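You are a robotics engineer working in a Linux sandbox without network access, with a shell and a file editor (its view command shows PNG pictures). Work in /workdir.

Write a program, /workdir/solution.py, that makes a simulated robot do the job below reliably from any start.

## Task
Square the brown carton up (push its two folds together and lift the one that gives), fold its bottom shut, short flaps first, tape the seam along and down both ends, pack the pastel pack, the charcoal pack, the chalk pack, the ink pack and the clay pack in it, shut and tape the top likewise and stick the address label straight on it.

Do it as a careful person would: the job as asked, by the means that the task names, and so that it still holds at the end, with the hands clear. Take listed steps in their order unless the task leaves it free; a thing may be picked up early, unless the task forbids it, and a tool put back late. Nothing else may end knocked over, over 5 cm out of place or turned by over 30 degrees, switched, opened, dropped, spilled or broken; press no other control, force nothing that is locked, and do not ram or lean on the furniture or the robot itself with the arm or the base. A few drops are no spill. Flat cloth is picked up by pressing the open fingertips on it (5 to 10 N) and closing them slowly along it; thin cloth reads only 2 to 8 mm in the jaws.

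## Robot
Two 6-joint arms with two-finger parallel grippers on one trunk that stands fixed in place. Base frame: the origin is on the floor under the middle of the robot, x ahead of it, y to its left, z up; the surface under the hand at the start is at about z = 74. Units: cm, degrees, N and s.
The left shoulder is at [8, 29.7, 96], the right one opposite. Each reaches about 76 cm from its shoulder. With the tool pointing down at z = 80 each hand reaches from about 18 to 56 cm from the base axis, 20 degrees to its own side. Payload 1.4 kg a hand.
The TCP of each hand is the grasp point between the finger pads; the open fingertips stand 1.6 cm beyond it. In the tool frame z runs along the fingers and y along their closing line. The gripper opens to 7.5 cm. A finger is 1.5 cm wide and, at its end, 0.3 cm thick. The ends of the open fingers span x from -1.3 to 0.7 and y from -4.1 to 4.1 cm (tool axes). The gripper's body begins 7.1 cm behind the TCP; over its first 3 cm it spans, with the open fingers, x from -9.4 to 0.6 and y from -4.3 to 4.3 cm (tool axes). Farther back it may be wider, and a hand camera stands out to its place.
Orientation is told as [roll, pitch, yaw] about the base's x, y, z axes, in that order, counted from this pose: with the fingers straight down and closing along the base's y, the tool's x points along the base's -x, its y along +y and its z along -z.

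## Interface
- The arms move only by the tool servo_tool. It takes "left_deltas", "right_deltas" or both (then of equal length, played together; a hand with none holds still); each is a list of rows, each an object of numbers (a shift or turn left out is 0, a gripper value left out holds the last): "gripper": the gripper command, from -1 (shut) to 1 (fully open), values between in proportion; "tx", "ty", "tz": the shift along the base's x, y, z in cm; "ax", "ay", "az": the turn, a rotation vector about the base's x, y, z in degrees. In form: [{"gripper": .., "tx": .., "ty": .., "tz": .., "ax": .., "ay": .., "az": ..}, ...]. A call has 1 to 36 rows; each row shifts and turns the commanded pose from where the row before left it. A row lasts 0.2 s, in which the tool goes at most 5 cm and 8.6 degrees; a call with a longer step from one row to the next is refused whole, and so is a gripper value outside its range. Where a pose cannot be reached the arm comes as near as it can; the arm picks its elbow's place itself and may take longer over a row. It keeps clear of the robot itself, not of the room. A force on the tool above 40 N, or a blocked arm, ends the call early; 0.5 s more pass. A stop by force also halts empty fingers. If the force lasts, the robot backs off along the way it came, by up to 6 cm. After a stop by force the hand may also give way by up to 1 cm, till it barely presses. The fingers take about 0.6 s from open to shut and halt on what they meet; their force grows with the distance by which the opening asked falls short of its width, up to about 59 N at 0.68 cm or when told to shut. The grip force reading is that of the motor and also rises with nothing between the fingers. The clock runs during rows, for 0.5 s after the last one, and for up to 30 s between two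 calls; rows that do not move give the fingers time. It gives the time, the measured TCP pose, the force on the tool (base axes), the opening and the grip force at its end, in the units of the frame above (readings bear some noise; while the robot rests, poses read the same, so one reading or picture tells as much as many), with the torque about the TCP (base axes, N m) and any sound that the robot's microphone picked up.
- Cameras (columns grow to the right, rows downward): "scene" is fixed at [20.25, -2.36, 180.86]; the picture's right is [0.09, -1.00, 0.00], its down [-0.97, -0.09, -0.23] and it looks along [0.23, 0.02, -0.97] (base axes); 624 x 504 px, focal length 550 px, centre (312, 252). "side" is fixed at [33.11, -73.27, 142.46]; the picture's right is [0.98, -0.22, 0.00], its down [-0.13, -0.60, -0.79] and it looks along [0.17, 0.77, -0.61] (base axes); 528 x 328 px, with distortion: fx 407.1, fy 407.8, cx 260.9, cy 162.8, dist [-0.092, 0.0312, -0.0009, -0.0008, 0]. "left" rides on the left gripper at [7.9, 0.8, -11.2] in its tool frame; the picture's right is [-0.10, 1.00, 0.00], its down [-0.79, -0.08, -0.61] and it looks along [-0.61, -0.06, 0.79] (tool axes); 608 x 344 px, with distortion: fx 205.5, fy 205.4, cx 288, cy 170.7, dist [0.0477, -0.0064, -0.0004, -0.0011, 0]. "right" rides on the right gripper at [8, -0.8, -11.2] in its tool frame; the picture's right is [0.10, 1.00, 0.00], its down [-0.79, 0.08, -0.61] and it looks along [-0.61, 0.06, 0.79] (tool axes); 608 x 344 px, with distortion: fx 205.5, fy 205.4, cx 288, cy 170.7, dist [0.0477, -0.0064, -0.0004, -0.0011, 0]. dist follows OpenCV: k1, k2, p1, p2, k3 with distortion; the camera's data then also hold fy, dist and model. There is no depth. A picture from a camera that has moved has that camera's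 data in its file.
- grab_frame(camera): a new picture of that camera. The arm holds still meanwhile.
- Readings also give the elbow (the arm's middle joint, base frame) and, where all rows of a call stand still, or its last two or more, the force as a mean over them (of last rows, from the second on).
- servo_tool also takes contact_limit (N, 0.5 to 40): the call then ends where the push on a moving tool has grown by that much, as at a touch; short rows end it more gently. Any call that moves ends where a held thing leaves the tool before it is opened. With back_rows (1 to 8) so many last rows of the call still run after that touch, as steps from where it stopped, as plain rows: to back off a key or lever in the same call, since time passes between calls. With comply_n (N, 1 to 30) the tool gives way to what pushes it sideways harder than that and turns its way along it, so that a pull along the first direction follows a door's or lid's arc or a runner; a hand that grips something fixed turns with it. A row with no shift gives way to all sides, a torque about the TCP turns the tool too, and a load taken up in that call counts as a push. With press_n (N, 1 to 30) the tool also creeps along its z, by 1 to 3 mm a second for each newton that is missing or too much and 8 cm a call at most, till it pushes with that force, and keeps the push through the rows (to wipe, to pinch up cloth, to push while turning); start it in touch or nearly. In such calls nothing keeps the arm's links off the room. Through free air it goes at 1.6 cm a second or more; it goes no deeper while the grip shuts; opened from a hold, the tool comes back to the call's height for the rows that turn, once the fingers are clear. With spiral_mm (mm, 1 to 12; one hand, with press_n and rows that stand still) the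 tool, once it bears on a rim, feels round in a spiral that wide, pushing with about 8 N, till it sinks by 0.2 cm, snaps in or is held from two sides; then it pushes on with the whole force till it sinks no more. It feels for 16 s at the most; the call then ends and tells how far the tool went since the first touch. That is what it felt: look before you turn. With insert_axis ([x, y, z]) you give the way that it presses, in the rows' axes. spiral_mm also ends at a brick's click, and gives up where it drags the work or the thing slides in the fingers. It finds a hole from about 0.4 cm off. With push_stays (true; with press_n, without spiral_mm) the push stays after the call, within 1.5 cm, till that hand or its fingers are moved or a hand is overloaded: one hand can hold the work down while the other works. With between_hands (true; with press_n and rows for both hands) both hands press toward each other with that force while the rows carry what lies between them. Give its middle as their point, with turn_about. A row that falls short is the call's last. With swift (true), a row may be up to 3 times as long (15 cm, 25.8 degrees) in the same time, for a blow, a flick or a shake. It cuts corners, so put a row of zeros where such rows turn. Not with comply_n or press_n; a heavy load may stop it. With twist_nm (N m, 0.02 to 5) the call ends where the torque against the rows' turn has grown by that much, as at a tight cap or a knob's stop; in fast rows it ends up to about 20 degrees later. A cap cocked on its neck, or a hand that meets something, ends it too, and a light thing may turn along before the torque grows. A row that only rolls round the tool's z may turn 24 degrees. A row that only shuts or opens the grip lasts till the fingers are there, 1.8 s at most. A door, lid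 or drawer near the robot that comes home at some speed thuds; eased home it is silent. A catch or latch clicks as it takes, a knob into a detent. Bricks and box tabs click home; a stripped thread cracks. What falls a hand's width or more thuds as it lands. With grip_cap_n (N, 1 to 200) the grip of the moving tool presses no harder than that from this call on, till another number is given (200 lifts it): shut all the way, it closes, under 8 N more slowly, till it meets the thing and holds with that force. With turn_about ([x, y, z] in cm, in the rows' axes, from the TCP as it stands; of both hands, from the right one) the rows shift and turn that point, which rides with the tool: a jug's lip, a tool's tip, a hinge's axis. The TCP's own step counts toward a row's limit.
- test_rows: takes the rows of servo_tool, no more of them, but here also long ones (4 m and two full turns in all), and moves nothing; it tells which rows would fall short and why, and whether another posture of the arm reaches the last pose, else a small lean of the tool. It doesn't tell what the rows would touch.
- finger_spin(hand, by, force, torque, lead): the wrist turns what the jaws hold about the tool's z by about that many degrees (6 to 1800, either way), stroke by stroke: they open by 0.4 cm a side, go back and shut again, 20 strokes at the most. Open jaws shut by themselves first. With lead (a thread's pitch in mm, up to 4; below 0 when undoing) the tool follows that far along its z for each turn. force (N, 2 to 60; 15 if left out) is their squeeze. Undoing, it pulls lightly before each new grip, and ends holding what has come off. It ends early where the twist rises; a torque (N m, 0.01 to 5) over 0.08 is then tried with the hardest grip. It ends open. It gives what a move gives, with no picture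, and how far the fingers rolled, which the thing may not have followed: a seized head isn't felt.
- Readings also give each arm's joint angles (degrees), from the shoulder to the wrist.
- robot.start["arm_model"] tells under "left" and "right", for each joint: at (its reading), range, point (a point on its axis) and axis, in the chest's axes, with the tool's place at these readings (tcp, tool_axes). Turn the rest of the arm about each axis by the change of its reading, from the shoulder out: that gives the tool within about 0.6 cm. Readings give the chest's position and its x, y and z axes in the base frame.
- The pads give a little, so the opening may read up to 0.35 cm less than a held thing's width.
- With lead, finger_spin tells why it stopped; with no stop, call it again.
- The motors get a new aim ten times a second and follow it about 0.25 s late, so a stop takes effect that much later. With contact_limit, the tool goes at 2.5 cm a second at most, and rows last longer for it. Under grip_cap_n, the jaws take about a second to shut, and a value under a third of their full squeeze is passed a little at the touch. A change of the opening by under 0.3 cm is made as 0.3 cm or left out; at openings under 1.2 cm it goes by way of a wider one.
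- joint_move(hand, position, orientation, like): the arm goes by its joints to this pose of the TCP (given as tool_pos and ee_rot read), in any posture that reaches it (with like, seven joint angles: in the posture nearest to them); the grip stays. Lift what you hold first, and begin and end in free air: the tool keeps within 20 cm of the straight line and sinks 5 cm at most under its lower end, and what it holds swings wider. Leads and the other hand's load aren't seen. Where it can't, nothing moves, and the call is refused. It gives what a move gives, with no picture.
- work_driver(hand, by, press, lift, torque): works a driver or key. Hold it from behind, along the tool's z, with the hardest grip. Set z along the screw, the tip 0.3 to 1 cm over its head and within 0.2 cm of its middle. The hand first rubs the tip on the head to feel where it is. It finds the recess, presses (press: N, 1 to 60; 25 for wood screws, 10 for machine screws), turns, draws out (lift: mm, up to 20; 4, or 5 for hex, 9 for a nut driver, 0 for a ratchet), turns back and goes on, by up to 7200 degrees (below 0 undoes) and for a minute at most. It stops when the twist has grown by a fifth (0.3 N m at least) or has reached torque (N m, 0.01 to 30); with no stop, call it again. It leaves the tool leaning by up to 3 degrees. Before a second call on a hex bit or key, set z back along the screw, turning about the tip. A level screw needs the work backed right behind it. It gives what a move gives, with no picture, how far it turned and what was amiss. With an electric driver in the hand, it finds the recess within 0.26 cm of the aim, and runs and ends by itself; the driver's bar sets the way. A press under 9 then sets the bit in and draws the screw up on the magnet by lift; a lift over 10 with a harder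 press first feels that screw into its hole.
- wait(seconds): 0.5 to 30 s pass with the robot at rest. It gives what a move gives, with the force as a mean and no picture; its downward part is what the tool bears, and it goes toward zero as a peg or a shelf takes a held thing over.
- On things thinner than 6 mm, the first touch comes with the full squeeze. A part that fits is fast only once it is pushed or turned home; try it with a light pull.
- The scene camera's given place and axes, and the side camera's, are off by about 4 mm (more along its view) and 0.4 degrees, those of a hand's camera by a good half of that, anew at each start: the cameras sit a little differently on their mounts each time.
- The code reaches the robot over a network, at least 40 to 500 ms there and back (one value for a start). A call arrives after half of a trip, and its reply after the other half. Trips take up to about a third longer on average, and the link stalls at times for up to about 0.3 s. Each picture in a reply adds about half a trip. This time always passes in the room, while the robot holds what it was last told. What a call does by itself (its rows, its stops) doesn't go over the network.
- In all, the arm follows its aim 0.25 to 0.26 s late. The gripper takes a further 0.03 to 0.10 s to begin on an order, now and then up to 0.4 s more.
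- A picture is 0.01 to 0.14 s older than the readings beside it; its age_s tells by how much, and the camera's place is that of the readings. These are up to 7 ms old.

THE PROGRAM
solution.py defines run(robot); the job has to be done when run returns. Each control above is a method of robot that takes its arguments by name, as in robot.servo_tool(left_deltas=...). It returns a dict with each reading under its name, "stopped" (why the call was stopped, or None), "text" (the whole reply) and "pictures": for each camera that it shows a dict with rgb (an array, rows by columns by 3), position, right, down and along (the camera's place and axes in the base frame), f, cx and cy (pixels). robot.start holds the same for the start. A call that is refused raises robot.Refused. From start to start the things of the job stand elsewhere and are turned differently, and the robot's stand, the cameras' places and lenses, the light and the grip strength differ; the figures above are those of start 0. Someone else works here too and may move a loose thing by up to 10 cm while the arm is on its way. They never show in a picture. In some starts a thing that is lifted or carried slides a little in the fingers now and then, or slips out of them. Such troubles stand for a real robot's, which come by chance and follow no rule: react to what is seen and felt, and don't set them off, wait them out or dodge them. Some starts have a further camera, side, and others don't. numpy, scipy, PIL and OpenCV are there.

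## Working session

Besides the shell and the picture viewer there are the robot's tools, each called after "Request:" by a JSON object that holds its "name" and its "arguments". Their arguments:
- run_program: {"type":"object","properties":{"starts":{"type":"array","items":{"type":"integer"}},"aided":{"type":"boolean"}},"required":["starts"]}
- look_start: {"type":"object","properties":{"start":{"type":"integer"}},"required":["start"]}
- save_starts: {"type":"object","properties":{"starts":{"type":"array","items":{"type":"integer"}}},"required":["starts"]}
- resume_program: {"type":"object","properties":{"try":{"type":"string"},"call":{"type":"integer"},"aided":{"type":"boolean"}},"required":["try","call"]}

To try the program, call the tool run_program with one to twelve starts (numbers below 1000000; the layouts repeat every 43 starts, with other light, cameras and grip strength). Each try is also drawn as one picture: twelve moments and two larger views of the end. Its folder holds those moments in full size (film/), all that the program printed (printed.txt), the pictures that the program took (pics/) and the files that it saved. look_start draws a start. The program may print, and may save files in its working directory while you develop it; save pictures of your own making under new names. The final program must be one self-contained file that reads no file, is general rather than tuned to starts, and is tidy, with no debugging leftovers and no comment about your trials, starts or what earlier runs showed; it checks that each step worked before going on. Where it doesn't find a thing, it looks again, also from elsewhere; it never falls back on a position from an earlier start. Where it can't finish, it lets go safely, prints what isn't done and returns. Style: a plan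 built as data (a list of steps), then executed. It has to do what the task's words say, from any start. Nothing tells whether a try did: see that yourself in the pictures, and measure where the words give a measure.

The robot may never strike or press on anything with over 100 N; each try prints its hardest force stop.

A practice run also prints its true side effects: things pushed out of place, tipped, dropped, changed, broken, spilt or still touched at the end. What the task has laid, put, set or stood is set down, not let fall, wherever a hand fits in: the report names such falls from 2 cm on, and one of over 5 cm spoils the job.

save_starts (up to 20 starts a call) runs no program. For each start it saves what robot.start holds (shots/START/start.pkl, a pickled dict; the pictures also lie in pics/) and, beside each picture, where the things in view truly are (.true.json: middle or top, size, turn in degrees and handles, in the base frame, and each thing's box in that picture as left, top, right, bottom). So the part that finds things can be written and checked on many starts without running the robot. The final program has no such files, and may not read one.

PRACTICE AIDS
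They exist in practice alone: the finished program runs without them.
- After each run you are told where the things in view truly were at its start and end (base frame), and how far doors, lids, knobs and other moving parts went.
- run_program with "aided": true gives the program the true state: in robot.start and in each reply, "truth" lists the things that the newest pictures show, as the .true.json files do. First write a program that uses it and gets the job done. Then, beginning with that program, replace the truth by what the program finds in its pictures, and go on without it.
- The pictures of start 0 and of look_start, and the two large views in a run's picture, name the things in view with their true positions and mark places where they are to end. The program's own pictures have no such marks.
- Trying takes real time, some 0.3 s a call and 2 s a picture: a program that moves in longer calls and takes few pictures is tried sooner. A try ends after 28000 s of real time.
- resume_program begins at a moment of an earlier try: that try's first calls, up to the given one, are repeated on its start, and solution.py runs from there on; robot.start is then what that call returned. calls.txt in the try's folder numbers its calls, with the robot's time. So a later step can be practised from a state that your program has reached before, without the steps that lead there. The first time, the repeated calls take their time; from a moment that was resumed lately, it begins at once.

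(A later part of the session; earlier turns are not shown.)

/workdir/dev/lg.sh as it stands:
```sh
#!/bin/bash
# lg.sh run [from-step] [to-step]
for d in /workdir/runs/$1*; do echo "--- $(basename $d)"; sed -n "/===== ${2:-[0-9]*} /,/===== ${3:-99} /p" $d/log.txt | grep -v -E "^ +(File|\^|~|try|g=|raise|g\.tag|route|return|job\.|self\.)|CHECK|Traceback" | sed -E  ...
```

Request:
{"name": "resume_program", "arguments": {"try": "114_start10", "call": 641, "aided": true}}

```text
start 10: the program ran to its end; ended at 1387 s after 221 calls; force stops 0; side effects: none; picture: runs/116_start10/film.png
truly, at the start (base frame, cm): pastel pack middle [45.5, 27.9, 75.2], turned -41.0 degrees; brown carton inside top [46.0, 10.5, 81.8], turned -90.0 degrees; charcoal pack middle [39.3, 36.5, 75.1], turned 92.0 degrees; chalk pack middle [70.9, 8.3, 75.4], turned -44.0 degrees; ink pack middle [67.8, 23.8, 76.0], turned 157.0 degrees; clay pack middle [72.0, 36.3, 75.2], turned 91.0 degrees; address label middle [74.5, -16.0, 81.5], turned -90.0 degrees; brown carton back bottom flap middle [41.6, -4.5, 75.1], turned to 0.0 degrees (shut 90.0, open 0.0); brown carton right bottom flap middle [42.0, -8.0, 74.4], turned to -0.0 degrees (shut 90.0, open 0.0); brown carton back wall middle [50.5, -4.5, 75.1], turned to 178.0 degrees (shut 90.0, open 0.0); brown carton right wall middle [50.5, -8.0, 74.4], turned to 2.0 degrees (shut 90.0, open 0.0); brown carton front bottom flap middle [41.6, 10.5, 74.2], turned to 0.0 degrees (shut 90.0, open 0.0); brown carton left bottom flap middle [42.0, 14.0, 74.8], turned to 0.0 degrees (shut 90.0, open 0.0); red tape gun middle [52.4, -24.6, 76.9], turned 2.0 degrees; brown carton right top flap middle [59.0, -8.0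, 74.4], turned to -0.0 degrees (shut 90.0, open 0.0); brown carton back top flap middle [59.4, -4.5, 75.1], turned to 0.0 degrees (shut 90.0, open 0.0)
truly, at the end (base frame, cm): brown carton middle [35.1, 1.1, 79.2], turned 81.0 degrees; clay pack middle [39.0, 1.3, 81.0], turned 81.0 degrees; address label middle [40.3, 1.0, 84.5], turned -9.0 degrees; brown carton front top flap middle [38.9, 0.5, 84.3], turned to 90.3 degrees (shut 90.0, open 0.0); brown carton right top flap middle [44.1, 7.5, 83.3], turned to 98.8 degrees (shut 90.0, open 0.0); brown carton left top flap middle [41.4, -7.1, 83.3], turned to 99.5 degrees (shut 90.0, open 0.0); brown carton right wall middle [44.5, 11.2, 79.2], turned to 87.5 degrees (shut 90.0, open 0.0); brown carton back top flap middle [46.6, -0.1, 84.3], turned to 90.4 degrees (shut 90.0, open 0.0); brown carton right bottom flap middle [44.1, 7.4, 74.5], turned to 89.7 degrees (shut 90.0, open 0.0); brown carton left wall middle [41.0, -10.9, 79.2], turned to 87.5 degrees (shut 90.0, open 0.0)
truly, parts that move: brown carton back bottom flap turns from 90 (shut) to 0 (open) degrees: 0 at the start, 0 to 90 on the way, 90 at the end; brown carton right bottom flap turns from 90 (shut) to 0 (open) degrees: -0 at the start, -0 to 89.7 on the way, 89.7 at the end; brown carton back wall turns from 90 (shut) to 0 (open) degrees: 178 at the start, 92.3 to 178 on the way, 92.5 at the end; brown carton right wall turns from 90 (shut) to 0 (open) degrees: 2 at the start, 2 to 87.7 on the way, 87.5 at the end; brown carton front bottom flap turns from 90 (shut) to 0 (open) degrees: 0 at the start, 0 to 90 on the way, 90 at the end; brown carton left bottom flap turns from 90 (shut) to 0 (open) degrees: 0 at the start, 0 to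 0 on the way, 0 at the end; brown carton right top flap turns from 90 (shut) to 0 (open) degrees: -0 at the start, -0 to 98.9 on the way, 98.8 at the end; brown carton back top flap turns from 90 (shut) to 0 (open) degrees: 0 at the start, 0 to 90.6 on the way, 90.4 at the end
```

```bash
cd /workdir; dev/lg.sh 116
```

```text
--- 116_start10
===== 25 turn the top to the gun
[642 t1049] seek carton [38.9 3.4 91.2 91.7] err [-0.2 0.2 1.2] bt48 ft53 lt100 rt99
[645 t1057] seek carton [39. 3.5 90.8 92.1] err [-0.1 0.3 0.8] bt48 ft53 lt100 rt99
[651 t1067] seek carton [41.8 1. 140. 91.1] err [-0.3 0.2 1. ] bt48 ft53 lt100 rt99
[651 t1067] steer 53.6 False 10 [42.5 0. 153. ] [42.5 0. 153. ] [41.8 1. 140. ] 
[653 t1070] seek carton [42.1 -0.4 153.7 91.5] err [-0.3 0.2 0.7] bt48 ft53 lt100 rt99
[653 t1070] steer 53.6 False 10 [42.5 0. 153. ] [43.1 -0.8 163.4] [42.1 -0.4 153.7] 
[655 t1073] seek carton [42.1 -0.3 153.1 91.3] err [-0.3 0.2 0.1] bt48 ft53 lt100 rt99
===== 26 tape the top
[656 t1073] seek gun None 
[659 t1085] seek gun [36.4 -41.3 46.1] err [-0.1 0.2 -0.9]
[661 t1089] seek gun [36.6 -41.3 46.9] err [0.1 0.2 -0.1]
[666 t1095] gun taken 2.2 | c [42.4 -0.5 79.2] yaw 153 bt48 ft53 lt100 rt99
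[668 t1098] lifted | handle [-0.2 0.5 -0.3] centre-handle [9.4 1.6 0. ]
[669 t1098] seek carton [42.1 -0.4 153.4 91.3] err [-0.3 0.2 0.4] bt48 ft53 lt100 rt99
[671 t1102] seek carton [42. -0.3 153.4 91.4] err [-0.3 0.2 0.4] bt48 ft53 lt100 rt99
[676 t1108] seam [1.1 0.3 -0.6] | c [42.4 -0.5 79.2] yaw 153 bt52 ft56 lt100 rt99
[678 t1109] seam [1.3 0.6 -1.2] | c [42.4 -0.5 79.2] yaw 153 bt66 ft75 lt100 rt99
[680 t1111] seam [1.3 0.5 -1.5] | c [42.4 -0.5 79.2] yaw 153 bt85 ft91 lt100 rt99
[682 t1113] seam [1.4 0.5 -1.3] | c [42.4 -0.5 79.2] yaw 153 bt84 ft91 lt100 rt99
[684 t1114] seam [1.2 0.1 -1. ] | c [42.4 -0.5 79.2] yaw 153 bt88 ft91 lt100 rt99
[686 t1116] seam [1.1 -0.3 -1.1] | c [42.4 -0.5 79.2] yaw 153 bt89 ft91 lt100 rt99
[687 t1116] lid 100.0 1928 
[688 t1116] seek carton [42.1 -0.4 153.4 90.5] err [-0.2 0.2 0.4] bt89 ft91 lt100 rt99
[691 t1126] roller [-17. -2.5 70. ] [-16.6 -3.3 -1.7] | true [-15.4 -3.5 -0.3 72.9] F [1.4 0.3 -2.6]
[693 t1131] roller [-12.6 -5.4 70. 7. ] [-13.1 -7. -0.4] | true [-12.8 -7.3 0.4 71.4] F [12.8 -2.4 -4.5]
[695 t1134] roller [-13.1 -5. 70. 5. 3. ] [-13.5 -6.7 -0.5] | true [-12.9 -7.1 0.3 71.2] F [4.1 -2.7 -7. ]
[697 t1135] roller [-13.1 -3.8 70. 5. 3. ] [-13.1 -4.5 1.2] | true [-12.3 -4.8 2.2 71.2] F [4.2 -1.6 -5.9]
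[699 t1137] roller [-13.1 -2.6 70. 5. 3. ] [-13.1 -3.6 0.8] | true [-12.4 -3.9 2. 70.4] F [3.7 -0.6 -5.9]
[701 t1138] roller [-13.1 -1.4 70. 5. 3. ] [-13.2 -2.4 0.5] | true [-12.4 -2.7 1.8 69.9] F [3.7 -1.4 -5.9]
[703 t1140] roller [-13.1 -0.2 70. 3.5 3. ] [-13.3 -1.3 0.3] | true [-12.4 -1.6 1.7 69.9] F [1.7 -0.8 -6.9]
[705 t1142] roller [-13.1 1. 70. 3.5 3. ] [-12.5 0.5 0.6] | true [-11.1 0.5 2.2 71.4] F [0.3 -0.3 -5.3]
[707 t1143] roller [-13.1 2.2 70. 3.5 3. ] [-10.4 1.1 0.3] | true [-8.8 0.9 2.1 74.9] F [-0.3 -0.5 -5.2]
 SOUND [708] heard: rip
[709 t1146] roller [-10.9 1.2 68. 0. -5. ] [-10.1 0.7 -0.6] | true [-9. 0.7 1.1 70.2] F [1.9 0.3 2.8]
[711 t1149] roller [-8.8 1.2 66. 0.5 -5. ] [-8.8 0.7 -0.3] | true [-8.1 0.7 1.2 66.7] F [3. 0.1 3.8]
 SOUND [712] heard: rip
[713 t1150] roller [-6.6 1.2 66. 0.5 -5. ] [-6.8 0.8 -0.1] | true [-6.1 0.7 1.3 65.7] F [2.7 1.4 3.1]
 SOUND [714] heard: rip
[715 t1152] roller [-4.5 1.2 66. 0.5 -5. ] [-4.6 0.8 -0.1] | true [-3.9 0.7 1.5 65.9] F [2.3 2. 3. ]
 SOUND [718] heard: rip
[719 t1159] roller [-1. 1.2 62. 0.5 -5. ] [-1.1 0.9 -0.2] | true [-0.5 0.7 1.3 62.1] F [2.5 2. 3.3]
 SOUND [720] heard: rip
[721 t1162] roller [2.5 1.2 55. 0.5 -5. ] [2.6 0.9 0. ] | true [3.3 0.6 1.5 55.4] F [1.8 0.7 2.9]
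 SOUND [722] heard: rip
[723 t1165] roller [6. 1.2 48. 0.5 -5. ] [6.4 0.9 -0.3] | true [6.8 0.7 1.3 48.3] F [1.5 0. 2.7]
 SOUND [727] heard: rip
[728 t1175] roller [7. 1.2 38. 0. -5. ] [7. 0.9 -0.4] | true [7.4 0.7 1.2 37.8] F [0.7 -0.4 3.4]
[730 t1177] roller [7.8 1.2 38. 0. -5. ] [7.3 0.9 -0.5] | true [7.8 0.7 0.9 37.2] F [0.9 -1.9 1.6]
[732 t1178] roller [8.6 1.2 38. 0. -5. ] [7.7 0.9 -0.5] | true [8. 0.7 1.1 36.1] F [1.2 -2.8 0.8]
[734 t1180] roller [9.4 1.2 38. 0. -5. ] [8.4 0.9 -0.3] | true [8.9 0.6 1.2 36.1] F [1.6 -2.9 0.6]
 SOUND [735] heard: rip
[736 t1181] roller [10.2 1.2 38. 0. -5. ] [8.9 0.9 -0.2] | true [9.3 0.7 1.5 35.3] F [1.5 -4.1 0.3]
[738 t1183] roller [11. 1.2 38. 0. -5. ] [9.8 0.9 0.1] | true [10.2 0.7 1.7 35.3] F [1.1 -3.3 0.8]
[740 t1184] roller [11.8 1.2 38. 0. -5. ] [11.1 0.8 0.3] | true [12.9 -1.7 1.9 38.9] F [-0.6 -2.9 0.2]
[742 t1186] roller [12.6 1.2 38. 0. -5. ] [13.4 -2.3 -0.6] | true [14.1 -3. 1.5 40.2] F [0.9 -1. -3.8]
[744 t1188] roller [12.7 0.2 38. ] [12.7 -1.2 0. ] | true [13.4 -1.8 2. 38.1] F [0.4 -2.9 -4.4]
[746 t1190] roller [12. -1.2 38. -4. ] [11.6 -1. 0.2] | true [12.8 -1.7 2.1 37.4] F [-2.8 0.9 -1.3]
[748 t1192] roller [12. -1.2 38. -9. ] [11.3 -1.2 -0. ] | true [12.8 -1.7 2.3 37.3] F [-7.4 3.3 -1.2]
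[750 t1193] roller [12. -2.6 38. -10. ] [11.3 -2.4 -0. ] | true [12.7 -2.9 2.3 36.6] F [-7.6 3.7 -0.9]
[752 t1195] roller [12. -4.3 38. -10. ] [11.3 -4. -0. ] | true [12.6 -4.6 2.4 37. ] F [-8.7 3.9 -1.2]
[754 t1197] roller [12. -5.9 38. -10. ] [11.3 -5.5 0. ] | true [12.6 -6. 2.3 36.6] F [-8.3 3.6 -2. ]
 SOUND [755] heard: snap
[756 t1200] roller [12. -5.5 55. -7. ] [10.5 -5.5 0.5] | true [12.1 -6.2 2.4 52.4] F [-5.5 3.7 -4.4]
[758 t1202] roller [13.6 -5. 57. ] [12.4 -6.9 -1.1] | true [13.5 -7.9 0.3 55.8] F [0.7 -0.3 -6. ]
[759 t1202] cut | c [43.2 -0.8 79.2] yaw 153 bt91 ft90 lt100 rt99
[761 t1206] anchor off | c [43.2 -0.8 79.2] yaw 153 bt91 ft90 lt100 rt99
[763 t1209] aside | c [43.2 -0.8 79.2] yaw 153 bt91 ft90 lt100 rt99
[765 t1211] roller [8.1 8. 45. ] [8.4 5.6 0.5] | true [10.5 4.8 2.2 45.7] F [-0.5 -0.7 -5.6]
[766 t1211] gun off | c [43.2 -0.8 79.2] yaw 153 bt91 ft90 lt100 rt99
[772 t1227] seek carton [43. -0.6 153.7 91.1] err [-0.2 0.2 0.7] bt91 ft90 lt100 rt99
===== 27 turn the top to the label
[773 t1227] seek carton [43. -0.6 153.9 91.4] err [-0.2 0.2 0.9] bt91 ft90 lt100 rt99
[776 t1239] seek carton [43. -0.6 153.9 91.3] err [-0.2 0.2 0.9] bt91 ft90 lt100 rt99
[782 t1250] seek carton [46.7 0. 83.6 91.8] err [-0.1 0.3 1.6] bt90 ft90 lt100 rt99
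[782 t1250] steer 53.6 False 10 [42.5 0. 80. ] [42.5 0. 80. ] [46.7 0. 83.6] 
[784 t1252] seek carton [46.6 -1.3 87.6 91.7] err [-0.1 0.3 0.6] bt90 ft90 lt100 rt99
[784 t1252] steer 53.6 False 10 [42.5 0. 80. ] [40. -0. 77.2] [46.6 -1.3 87.6] 
[786 t1254] seek carton [46.6 -1.3 87.5 91.9] err [-0.1 0.3 0.5] bt90 ft90 lt100 rt99
[786 t1254] steer 53.6 False 10 [42.5 0. 80. ] [40. 1. 71.1] [46.6 -1.3 87.5] 
[788 t1257] seek carton [46.6 -1.3 87.9 91.6] err [-0.1 0.3 0.9] bt90 ft90 lt100 rt99
[788 t1257] steer 53.6 False 10 [42.5 0. 80. ] [40. 2. 65.1] [46.6 -1.3 87.9] 
[790 t1260] seek carton [47.9 -1.3 94.6 91.9] err [-0.1 0.4 0.6] bt90 ft90 lt100 rt99
[793 t1268] seek carton [48. -1.4 94.9 91.8] err [-0.1 0.3 0.9] bt90 ft90 lt100 rt99
[799 t1276] seek carton [42.8 0.4 82. 91.7] err [-0. 0.2 1. ] bt90 ft90 lt100 rt99
[799 t1276] steer 42 False 10 [42.5 0. 80. ] [42.5 0. 80. ] [42.8 0.4 82. ] 
[801 t1279] seek carton [42.7 0.4 81.9 91.6] err [-0. 0.2 0.9] bt90 ft90 lt100 rt99
===== 28 check the top's tape
[802 t1279] seek carton [42.7 0.4 82. 91.7] err [-0. 0.2 1. ] bt90 ft90 lt100 rt99
[804 t1284] left [10. 11. 12. 10. 8. 54. 53. 51. 49.] 
[806 t1287] right [12. 20. 22. 26. 29. 31. 29. 49. 48.] 
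[807 t1287] tape [70.7 67.3 66.3 64.4 63.9 66.3 67.2 66.7 66.1 65.9] 
===== 29 stick the label on
[808 t1287] seek label [74.5 -15.8 0.2] err [-0. 0.2 0.2]
[816 t1305] label taken 0 17.0 0.0 | s -13.2 b 24.4 z [83.5, 90.6] yaw -81 tilt 42
[817 t1305] seek carton [42.8 0.5 82. 91.7] err [0. 0.3 1. ] bt90 ft90 lt100 rt99
[823 t1317] label down | s 0.6 b -2.5 z [84.4, 86.5] yaw -1 tilt 2
[844 t1357] label stuck [40.1 1.1 80.7] | s 0.5 b -2.6 z [84.4, 84.5] yaw 0 tilt 0
===== 30 put the gun back
[845 t1357] seek gun [37. -41.5 45.7] err [-0.1 0.2 -0.3]
[847 t1363] seek gun [37.1 -41.9 47.6] err [0. -0.2 1.6]
[853 t1371] gun taken 2.2 | c [42.8 0.2 79.2] yaw 81 bt90 ft90 lt100 rt99
[855 t1373] lifted | handle [-0.1 0.5 0. ] centre-handle [9.3 1.6 -0.3]
[862 t1386] seek gun [42.6 -27. 1.7] err [-0.1 0.2 -0.3]
UNDONE []
```

```bash
cd /workdir; ls; wc -l parts/*; cat solution.py; ls runs/116_start10 runs/116_start10/pics | head -80
```

```text
dev
mont.py
parts
parts_089
parts_094
parts_101
pics
runs
shots
solution.py
st.py
start0
v
   94 parts/p0_head.py
  272 parts/p1_motion.py
  148 parts/p2_sight.py
  180 parts/p3_things.py
  222 parts/p4_job.py
  225 parts/p5_square.py
  292 parts/p6_flaps.py
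  241 parts/p7_tape.py
  187 parts/p8_packs.py
  160 parts/p9_plan.py
 2021 total
import sys; sys.path.insert(0,'/workdir/dev'); from dv import *
def run(robot):
  with logged():
    g=auto(robot,'114',24); go(g,25,patience=0)
runs/116_start10:
calls.txt
ck_25.pkl
ck_26.pkl
ck_27.pkl
ck_28.pkl
ck_29.pkl
ck_30.pkl
film
film.png
log.txt
p001_s25_scene.pkl
p001_s25_scene.png
p002_s25_scene.pkl
p002_s25_scene.png
p003_s25_scene.pkl
p003_s25_scene.png
p004_s25_scene.pkl
p004_s25_scene.png
p005_s25_scene.pkl
p005_s25_scene.png
p006_s26_scene.pkl
p006_s26_scene.png
p007_s26_scene.pkl
p007_s26_scene.png
p008_s26_right.pkl
p008_s26_right.png
p009_s26_scene.pkl
p009_s26_scene.png
p010_s26_scene.pkl
p010_s26_scene.png
p011_s26_scene.pkl
p011_s26_scene.png
p012_s26_scene.pkl
p012_s26_scene.png
p013_s26_scene.pkl
p013_s26_scene.png
p014_s27_scene.pkl
p014_s27_scene.png
p015_s27_scene.pkl
p015_s27_scene.png
p016_s27_scene.pkl
p016_s27_scene.png
p017_s27_scene.pkl
p017_s27_scene.png
p018_s27_scene.pkl
p018_s27_scene.png
p019_s27_scene.pkl
p019_s27_scene.png
p020_s27_scene.pkl
p020_s27_scene.png
p021_s27_scene.pkl
p021_s27_scene.png
p022_s27_scene.pkl
p022_s27_scene.png
p023_s27_scene.pkl
p023_s27_scene.png
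p024_s28_scene.pkl
p024_s28_scene.png
p025_s28_left.pkl
p025_s28_left.png
p026_s28_right.pkl
p026_s28_right.png
p027_s28_scene.pkl
p027_s28_scene.png
p028_s29_scene.pkl
p028_s29_scene.png
p029_s29_scene.pkl
p029_s29_scene.png
p030_s29_scene.pkl
p030_s29_scene.png
p031_s30_scene.pkl
p031_s30_scene.png
p032_s30_right.pkl
p032_s30_right.png
p033_s30_scene.pkl
p033_s30_scene.png
pics
printed.txt
solution.py
```

View /workdir/runs/116_start10/film.png

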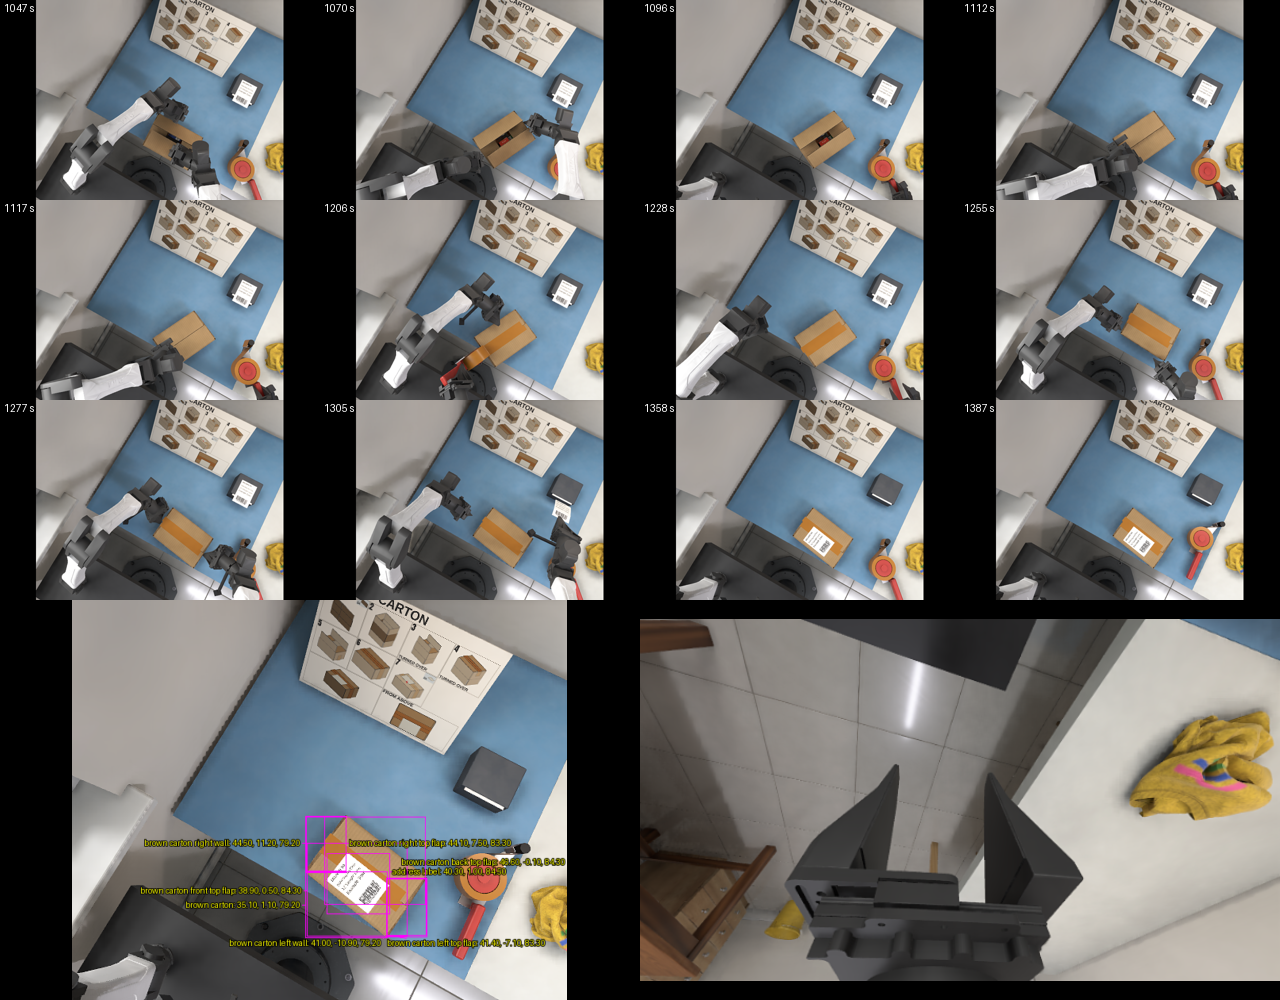

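```bash
cd /workdir; python3 mont.py v/m.png 2 1.3 runs/116_start10/p025_s28_left.png runs/116_start10/p026_s28_right.png; cat parts/p0_head.py parts/p1_motion.py
```

```text
"""Squares up, tapes, packs, shuts and labels the brown carton.

Lengths are in cm, angles in degrees and forces in N, in the robot's base frame.
A pose is a pair (point, rotation matrix).
"""
import cv2
import numpy as np
from scipy.ndimage import distance_transform_edt, map_coordinates
from scipy.optimize import least_squares, minimize
from scipy.spatial.transform import Rotation

X, Y, Z = np.eye(3)
DOWN = np.diag([-1.0, 1.0, -1.0])
SIDE = {"left": 1, "right": -1}
UNMOVED = (np.zeros(3), np.eye(3))
TABLE = 74.0


class Failed(Exception):
    """A step did not work. It tells how many steps back the work has to be taken up again."""

    def __init__(self, words, back=0):
        super().__init__(words)
        self.back = back


def vec(*values):
    return np.array(values, float)


def norm(v):
    return np.linalg.norm(v, axis=-1)


def unit(v):
    return v / norm(v)[..., None]


def sin(degrees):
    return np.sin(np.radians(degrees))


def cos(degrees):
    return np.cos(np.radians(degrees))


def heading(v):
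    return np.degrees(np.arctan2(v[..., 1], v[..., 0]))


def wrap(degrees, period=360):
    return (degrees + period / 2) % period - period / 2


def turn(axis, degrees):
    return Rotation.from_rotvec(np.multiply.outer(np.radians(degrees), unit(axis))).as_matrix()


def turn_between(a, b):
    return Rotation.from_matrix(b @ a.T).as_rotvec(degrees=True)


def frame(z, x):
    """The rotation whose z axis is z and whose x axis is nearest to x."""
    z = unit(z)
    y = unit(np.cross(z, x))
    return np.stack([np.cross(y, z), y, z], -1)


def at_height(point, z):
    return vec(point[0], point[1], z)


def shifted(pose, by):
    return pose[0] + by, pose[1]


def backed(pose, by):
    """The pose drawn back along its fingers."""
    return pose[0] - by * pose[1][:, 2], pose[1]


def compose(outer, inner):
    return outer[0] + outer[1] @ inner[0], outer[1] @ inner[1]


def undo(pose):
    return -pose[0] @ pose[1], pose[1].T


def placing(spot, point, rotation):
    """The pose that puts a spot given in tool axes on a point."""
    return point - rotation @ spot, rotation


# ---------------------------------------------------------------- the arms

UPPER_ARM, FOREARM, WRIST, HAND, HAND_OFFSET, ELBOW_KINK = 26.4, 25.22, 7.4, 16.63, 4.4, 13.76
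JOINT_LOW, JOINT_HIGH = vec(-148, -88, 27, -88, 2, -118), vec(173, 118, 175, 88, 178, 118)
JOINT_STIFFNESS = vec(80, 80, 80, 10, 10, 10) * 100
OPEN, NO_LOAD = 7.5, np.zeros((0, 4))


def arm_base(hand):
    return vec(6, 30 * SIDE[hand], 96)


def forward(hand, q):
    """Tool point, tool axes and the chain shoulder, elbow, wrist, hand for joint angles (..., 6)."""
    s = SIDE[hand]
    q1, q2, q3, q4, q5, q6 = (q[..., i, None] for i in range(6))
    out = cos(q1) * X - s * sin(q1) * Y
    side = np.cross(Z, out)
    shoulder = arm_base(hand) + 2 * out
    elbow = shoulder + UPPER_ARM * (sin(q2) * out + cos(q2) * Z)
    wrist = elbow + FOREARM * (sin(q2 + q3 - ELBOW_KINK) * out + cos(q2 + q3 - ELBOW_KINK) * Z)
    link = sin(q2 + q3 + q4) * out + cos(q2 + q3 + q4) * Z
    root = wrist + WRIST * link
    z = sin(q5) * link - s * cos(q5) * side
    across = sin(q5) * side + s * cos(q5) * link
    y = cos(q6) * across - s * sin(q6) * np.cross(z, across)
    x = np.cross(y, z)
    return root + HAND * z + HAND_OFFSET * x, np.stack([x, y, z], -1), (shoulder, elbow, wrist, root)


def inverse(hand, point, rotation):
    """Joint angles for poses, and their margin in degrees; an arm near full stretch has little margin, too."""
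    s = SIDE[hand]
    x, y, z = (rotation[..., i] for i in range(3))
    d = point - HAND * z - HAND_OFFSET * x - arm_base(hand)
    out = unit(d * (1, 1, 0))
    side = np.cross(Z, out)
    swing = np.degrees(np.arcsin(np.clip((z * side).sum(-1), -1, 1)))
    pitch = np.degrees(np.arctan2(-z[..., 2], (z * out).sum(-1)))
    link = cos(pitch)[..., None] * out - sin(pitch)[..., None] * Z
    u, v = (d * out).sum(-1) - 2 - WRIST * cos(pitch), d[..., 2] + WRIST * sin(pitch)
    span = np.hypot(u, v)
    bend = np.degrees(np.arccos(np.clip((span ** 2 - UPPER_ARM ** 2 - FOREARM ** 2) / (2 * UPPER_ARM * FOREARM), -1, cos(14.5))))
    q2 = np.degrees(np.arctan2(u, v) - np.arctan2(FOREARM * sin(bend), UPPER_ARM + FOREARM * cos(bend)))
    q3 = bend + ELBOW_KINK
    across = cos(swing)[..., None] * side - sin(swing)[..., None] * link
    roll = np.degrees(np.arctan2((np.cross(across, y) * z).sum(-1), (across * y).sum(-1)))
    q = np.stack([-s * heading(d), q2, q3, pitch - q2 - q3 + 90, 90 + s * swing, -s * roll], -1)
    slack = UPPER_ARM + FOREARM - span
    return q, np.minimum(np.minimum(q - JOINT_LOW, JOINT_HIGH - q).min(-1), 2.5 * (slack - 0.4))


def stacked(poses):
    return np.array([pose[0] for pose in poses]), np.array([pose[1] for pose in poses])


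def truly(hand, q, errors):
    """The pose of an arm that reads these joint angles, given the errors of its six joints and of its place."""
    return shifted(forward(hand, q + errors[:6]), errors[6:])


def commands(hand, poses, errors):
    """What to ask of an arm with these errors; at a joint's limit, the tool's turn gives way."""
    points, rotations = stacked(poses)
    for _ in range(3):
        q = np.clip(inverse(hand, points - errors[6:], rotations)[0] - errors[:6], JOINT_LOW + 1, JOINT_HIGH - 1)
        rotations = truly(hand, q, errors)[1]
    return list(zip(*forward(hand, q)[:2]))


def pushing(hand, pose, spot, force):
    """The aim with which the soft joints bring a spot of the tool to bear with this force at this pose."""
    q = inverse(hand, *pose)[0]
    point, rotation, _ = forward(hand, q + np.vstack([np.zeros(6), 0.01 * np.eye(6)]))
    spots = point + rotation @ spot
    torque = (spots[1:] - spots[0]) @ force / np.radians(0.01)
    return forward(hand, np.clip(q + np.degrees(torque / JOINT_STIFFNESS), JOINT_LOW + 1, JOINT_HIGH - 1))[:2]


def bearing(hand, spot, point, rotation, force):
    """The aim with which a spot of the tool bears on a point with this force."""
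    return pushing(hand, placing(spot, point, rotation), spot, force)


def hand_balls(width):
    """Balls (x, y, z, radius) in tool axes that fill the gripper and its camera."""
    finger = [(-0.3, 0.2, 1.0, 0.6), (-0.6, 0.3, -0.8, 1.0), (-2.2, 0.3, -1.0, 0.7), (-0.8, 0.7, -3.2, 1.3),
              (-3.8, 0.5, -3.4, 1.2), (-1.0, 0.9, -5.8, 1.5), (-4.0, 0.8, -5.8, 1.5), (-6.6, 0.6, -6.0, 1.3)]
    balls = [(x, s * (y + width / 2), z, r) for x, y, z, r in finger for s in (-1, 1)]
    balls += [(x, y, -8.8, 1.8) for x in (-1.2, -4.4, -7.6) for y in (-3, 0, 3)]
    balls += [(-4.4, 0, -12.5, 3.3), (1.5, 0, -12, 1.0), (4.5, 0, -12, 1.0), (8.5, 0, -12.2, 2.0)]
    return np.array(balls)


def arm_balls(hand, q, balls):
    """Centres (..., n, 3) and radii (n) of the balls of a whole arm."""
    point, rotation, (shoulder, elbow, wrist, root) = forward(hand, q)
    motor = root + 5.2 * np.cross(unit(root - wrist), unit(np.cross(Z, wrist - arm_base(hand))))
    links = [elbow + f * (wrist - elbow) for f in (0, 0.25, 0.5, 0.75, 1)] + [root, motor, (shoulder + elbow) / 2]
    tool = point[..., None, :] + balls[:, :3] @ np.swapaxes(rotation, -1, -2)
    return np.concatenate([np.stack(links, -2), tool], -2), np.r_[5, 4, 3.6, 3.6, 4, 4, 3.4, 4.5, balls[:, 3]]


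def block(centre, half, rotation=np.eye(3)):
    return vec(*centre), rotation, vec(*half)


def block_distance(solid, points):
    centre, rotation, half = solid
    d = np.abs((points - centre) @ rotation) - half
    return norm(np.maximum(d, 0)) + np.minimum(d.max(-1), 0)


def part_way(a, b, share):
    return a[0] + share * (b[0] - a[0]), Rotation.from_rotvec(share * turn_between(a[1], b[1]), degrees=True).as_matrix() @ a[1]


class Rig:
    """Moves the arms, and knows what they must keep clear of."""

    def __init__(self, robot):
        self.robot, self.reading = robot, robot.start
        self.errors = dict.fromkeys(SIDE, np.zeros(9))
        self.aim, self.asked = ({hand: self.read_pose(hand) for hand in SIDE} for _ in range(2))
        self.held, self.load = dict.fromkeys(SIDE), dict.fromkeys(SIDE, NO_LOAD)
        self.solids = {"table": block((80, 0, TABLE - 5), (70, 120, 5)), "mount": block((-5, 0, 86), (20, 45, 3)),
                       "mast": block((-4, 0, 130), (3, 3, 45))}
        self.random = np.random.default_rng(0)

    def read_pose(self, hand):
        rotation = Rotation.from_euler("xyz", self.reading[hand + "_ee_rot"], degrees=True).as_matrix()
        return vec(*self.reading[hand + "_tool_pos"]), rotation @ DOWN

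    def corrected(self, hand, pose):
        return truly(hand, inverse(hand, *pose)[0], self.errors[hand])

    def pose(self, hand):
        return self.corrected(hand, self.read_pose(hand))

    def spot(self, hand, spot):
        point, rotation = self.pose(hand)
        return point + rotation @ spot

    def width(self, hand):
        return self.reading[hand + "_width"]

    def force(self, hand):
        return vec(*self.reading[hand + "_force"])

    def hold(self, hand, name, balls=NO_LOAD):
        """Keeps what a hand carries, and its bulk as balls in tool axes."""
        self.held[hand], self.load[hand] = name, balls

    def call(self, control, **arguments):
        reply = getattr(self.robot, control)(**arguments)
        if "left_tool_pos" in reply:
            self.reading = reply
        return reply

    def wait(self, seconds):
        self.call("wait", seconds=seconds)

    def play(self, paths, widths=None, hold=0, may_stop=False, **options):
        """Runs the hands through lists of poses, a row each. Where they may stop, it tells why they did."""
        count = max(len(path) for path in paths.values()) + hold
        paths = {hand: path + path[-1:] * (count - len(path)) for hand, path in paths.items()}
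        for first in range(0, count, 36):
            deltas = {}
            for hand, path in paths.items():
                rows = deltas[hand + "_deltas"] = []
                for pose in commands(hand, path[first:first + 36], self.errors[hand]):
                    shift, spin = pose[0] - self.asked[hand][0], turn_between(self.asked[hand][1], pose[1])
                    share = 1 / max(1, norm(shift) / 4.95, norm(spin) / 8.5)
                    rows.append(dict(zip(("tx", "ty", "tz", "ax", "ay", "az"), (share * np.r_[shift, spin]).round(4).tolist())))
                    self.asked[hand] = part_way(self.asked[hand], pose, share)
                self.aim[hand] = path[-1]
                if first == 0 and hand in (widths or {}):
                    rows[0]["gripper"] = float(np.clip(2 * widths[hand] / OPEN - 1, -1, 1))
            reply = self.call("servo_tool", **deltas, **options)
            stop = reply["stopped"] or ("out of reach" if "out of reach" in reply["text"] else None)
            if stop:
                for hand in paths:
                    self.aim[hand], self.asked[hand] = self.pose(hand), self.read_pose(hand)
                if may_stop:
                    return stop
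                raise Failed(f"the move was stopped: {stop}")
        return None

    def follow(self, ways, speed=3.0, spin=7.0, **options):
        """Moves the hands together on straight lines through lists of poses."""
        paths = {hand: [self.aim[hand]] for hand in ways}
        for goals in zip(*ways.values()):
            count = 1
            for hand, goal in zip(ways, goals):
                last = paths[hand][-1]
                joints = np.abs(inverse(hand, *goal)[0] - inverse(hand, *last)[0]).max()
                count = max(count, norm(goal[0] - last[0]) / speed, norm(turn_between(last[1], goal[1])) / spin, joints / 9)
            for hand, goal in zip(ways, goals):
                last = paths[hand][-1]
                paths[hand] += [part_way(last, goal, share) for share in np.linspace(0, 1, int(count + 1.9999))[1:]]
        return self.play({hand: path[1:] for hand, path in paths.items()}, **options)

    def line(self, hand, *poses, width=None, **options):
        return self.follow({hand: poses}, widths=None if width is None else {hand: width}, **options)

    def shift(self, hand, by, **options):
        return self.line(hand, shifted(self.aim[hand], by), **options)

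    def grip(self, hand, width, **options):
        if self.line(hand, self.aim[hand], width=width, hold=3, may_stop=True, **options):
            self.wait(0.5)

    def settle(self, hand, point, within=0.2, tries=2):
        """Takes out what friction and load leave between the tool and a point."""
        for _ in range(tries):
            error = point - self.pose(hand)[0]
            if norm(error) > within:
                self.shift(hand, error, hold=1)

    def clearance(self, hand, q, width=None, ignore=(), other=True):
        """The least gap between an arm, with its load, and the solids and the other arm."""
        balls = np.vstack([hand_balls(self.width(hand) if width is None else width), self.load[hand]])
        centres, radii = arm_balls(hand, q, balls)
        gaps = [(block_distance(solid, centres) - radii).min(-1) for name, solid in self.solids.items()
                if not name.startswith(ignore)]
        if other:
            far = "right" if hand == "left" else "left"
            balls = np.vstack([hand_balls(self.width(far)), self.load[far]])
            others, sizes = arm_balls(far, inverse(far, *self.pose(far))[0], balls)
            squares = (centres ** 2).sum(-1)[..., None] + (others ** 2).sum(-1) - 2 * centres @ others.T
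            gaps.append((np.sqrt(np.maximum(squares, 0)) - radii[:, None] - sizes).min((-1, -2)) - 1)
        return np.min(gaps, 0)

    def route(self, hand, goal, width, ignore):
        """Joint angles through which an arm gets to a pose with room to spare."""
        (start, _), (end, margin) = inverse(hand, *self.aim[hand]), inverse(hand, *goal)
        if margin < 0:
            raise Failed(f"the {hand} arm cannot reach {goal[0].round()}")
        ends = self.clearance(hand, np.array([start, end]), width, ignore)
        f = np.linspace(0, 1, 25)
        wanted = np.minimum(3, np.minimum(ends[0] - 0.3 + 8 * f, ends[1] - 0.3 + 8 * (1 - f)))
        mix = np.array([np.interp(f, (0, 1 / 3, 2 / 3, 1), row) for row in np.eye(4)]).T
        best, cost, spread = start + np.linspace(0, 1, 4)[:, None] * (end - start), np.inf, 0
        for spread in (0, 15, 25, 25, 15, 30, 10, 20, 10, 30, 10, 5):
            ways = best + np.zeros((60 if spread else 1, 1, 1))
            ways[:, 1:3] += spread * self.random.normal(size=(len(ways), 1, 6)) * (0.7, 1, 1, 1, 1, 0.5)
            ways[:, 1:3] += spread * self.random.normal(size=(len(ways), 2, 6)) * 0.4
            ways[:, 1:3] = np.clip(ways[:, 1:3], JOINT_LOW + (5, 60, 32, 2, 8, 0), JOINT_HIGH - (5, 5, 4, 2, 8, 0))
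            lack = np.maximum(wanted - self.clearance(hand, mix @ ways, width, ignore), 0).max(-1)
            costs = 400 * lack + np.abs(np.diff(ways, axis=1)).max(-1).sum(-1)
            if costs.min() < cost:
                best, cost, short = ways[costs.argmin()], costs.min(), lack[costs.argmin()]
            if short < 0.2:
                break
        if short > 2:
            raise Failed(f"the {hand} arm finds no free way to {goal[0].round()}")
        return best

    def travel(self, hand, goal, width=None, ignore=(), speed=4.6, spin=8.0, hold=0):
        """Moves a hand through free air, round what is in the way."""
        way = self.route(hand, goal, None if width is None else max(width, self.width(hand)), ignore)
        f = np.linspace(0, 3, 241)
        q = np.array([np.interp(f, range(4), joint) for joint in way.T]).T
        points, rotations, _ = forward(hand, q)
        spins = Rotation.from_matrix(rotations[1:] @ np.swapaxes(rotations[:-1], 1, 2)).magnitude()
        rows = np.max([norm(np.diff(points, axis=0)) / speed, np.degrees(spins) / spin, np.abs(np.diff(q, axis=0)).max(1) / 10], 0)
        rows = np.r_[0, np.cumsum(rows * np.interp(f[1:], (0, 0.3, 2.6, 3), (1.6, 1, 1, 1.8)) + 1e-6)]
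        marks = np.interp(np.linspace(0, rows[-1], int(rows[-1]) + 2)[1:], rows, f)
        points, rotations, _ = forward(hand, np.array([np.interp(marks, range(4), joint) for joint in way.T]).T)
        self.play({hand: list(zip(points, rotations))}, None if width is None else {hand: width}, hold)
```

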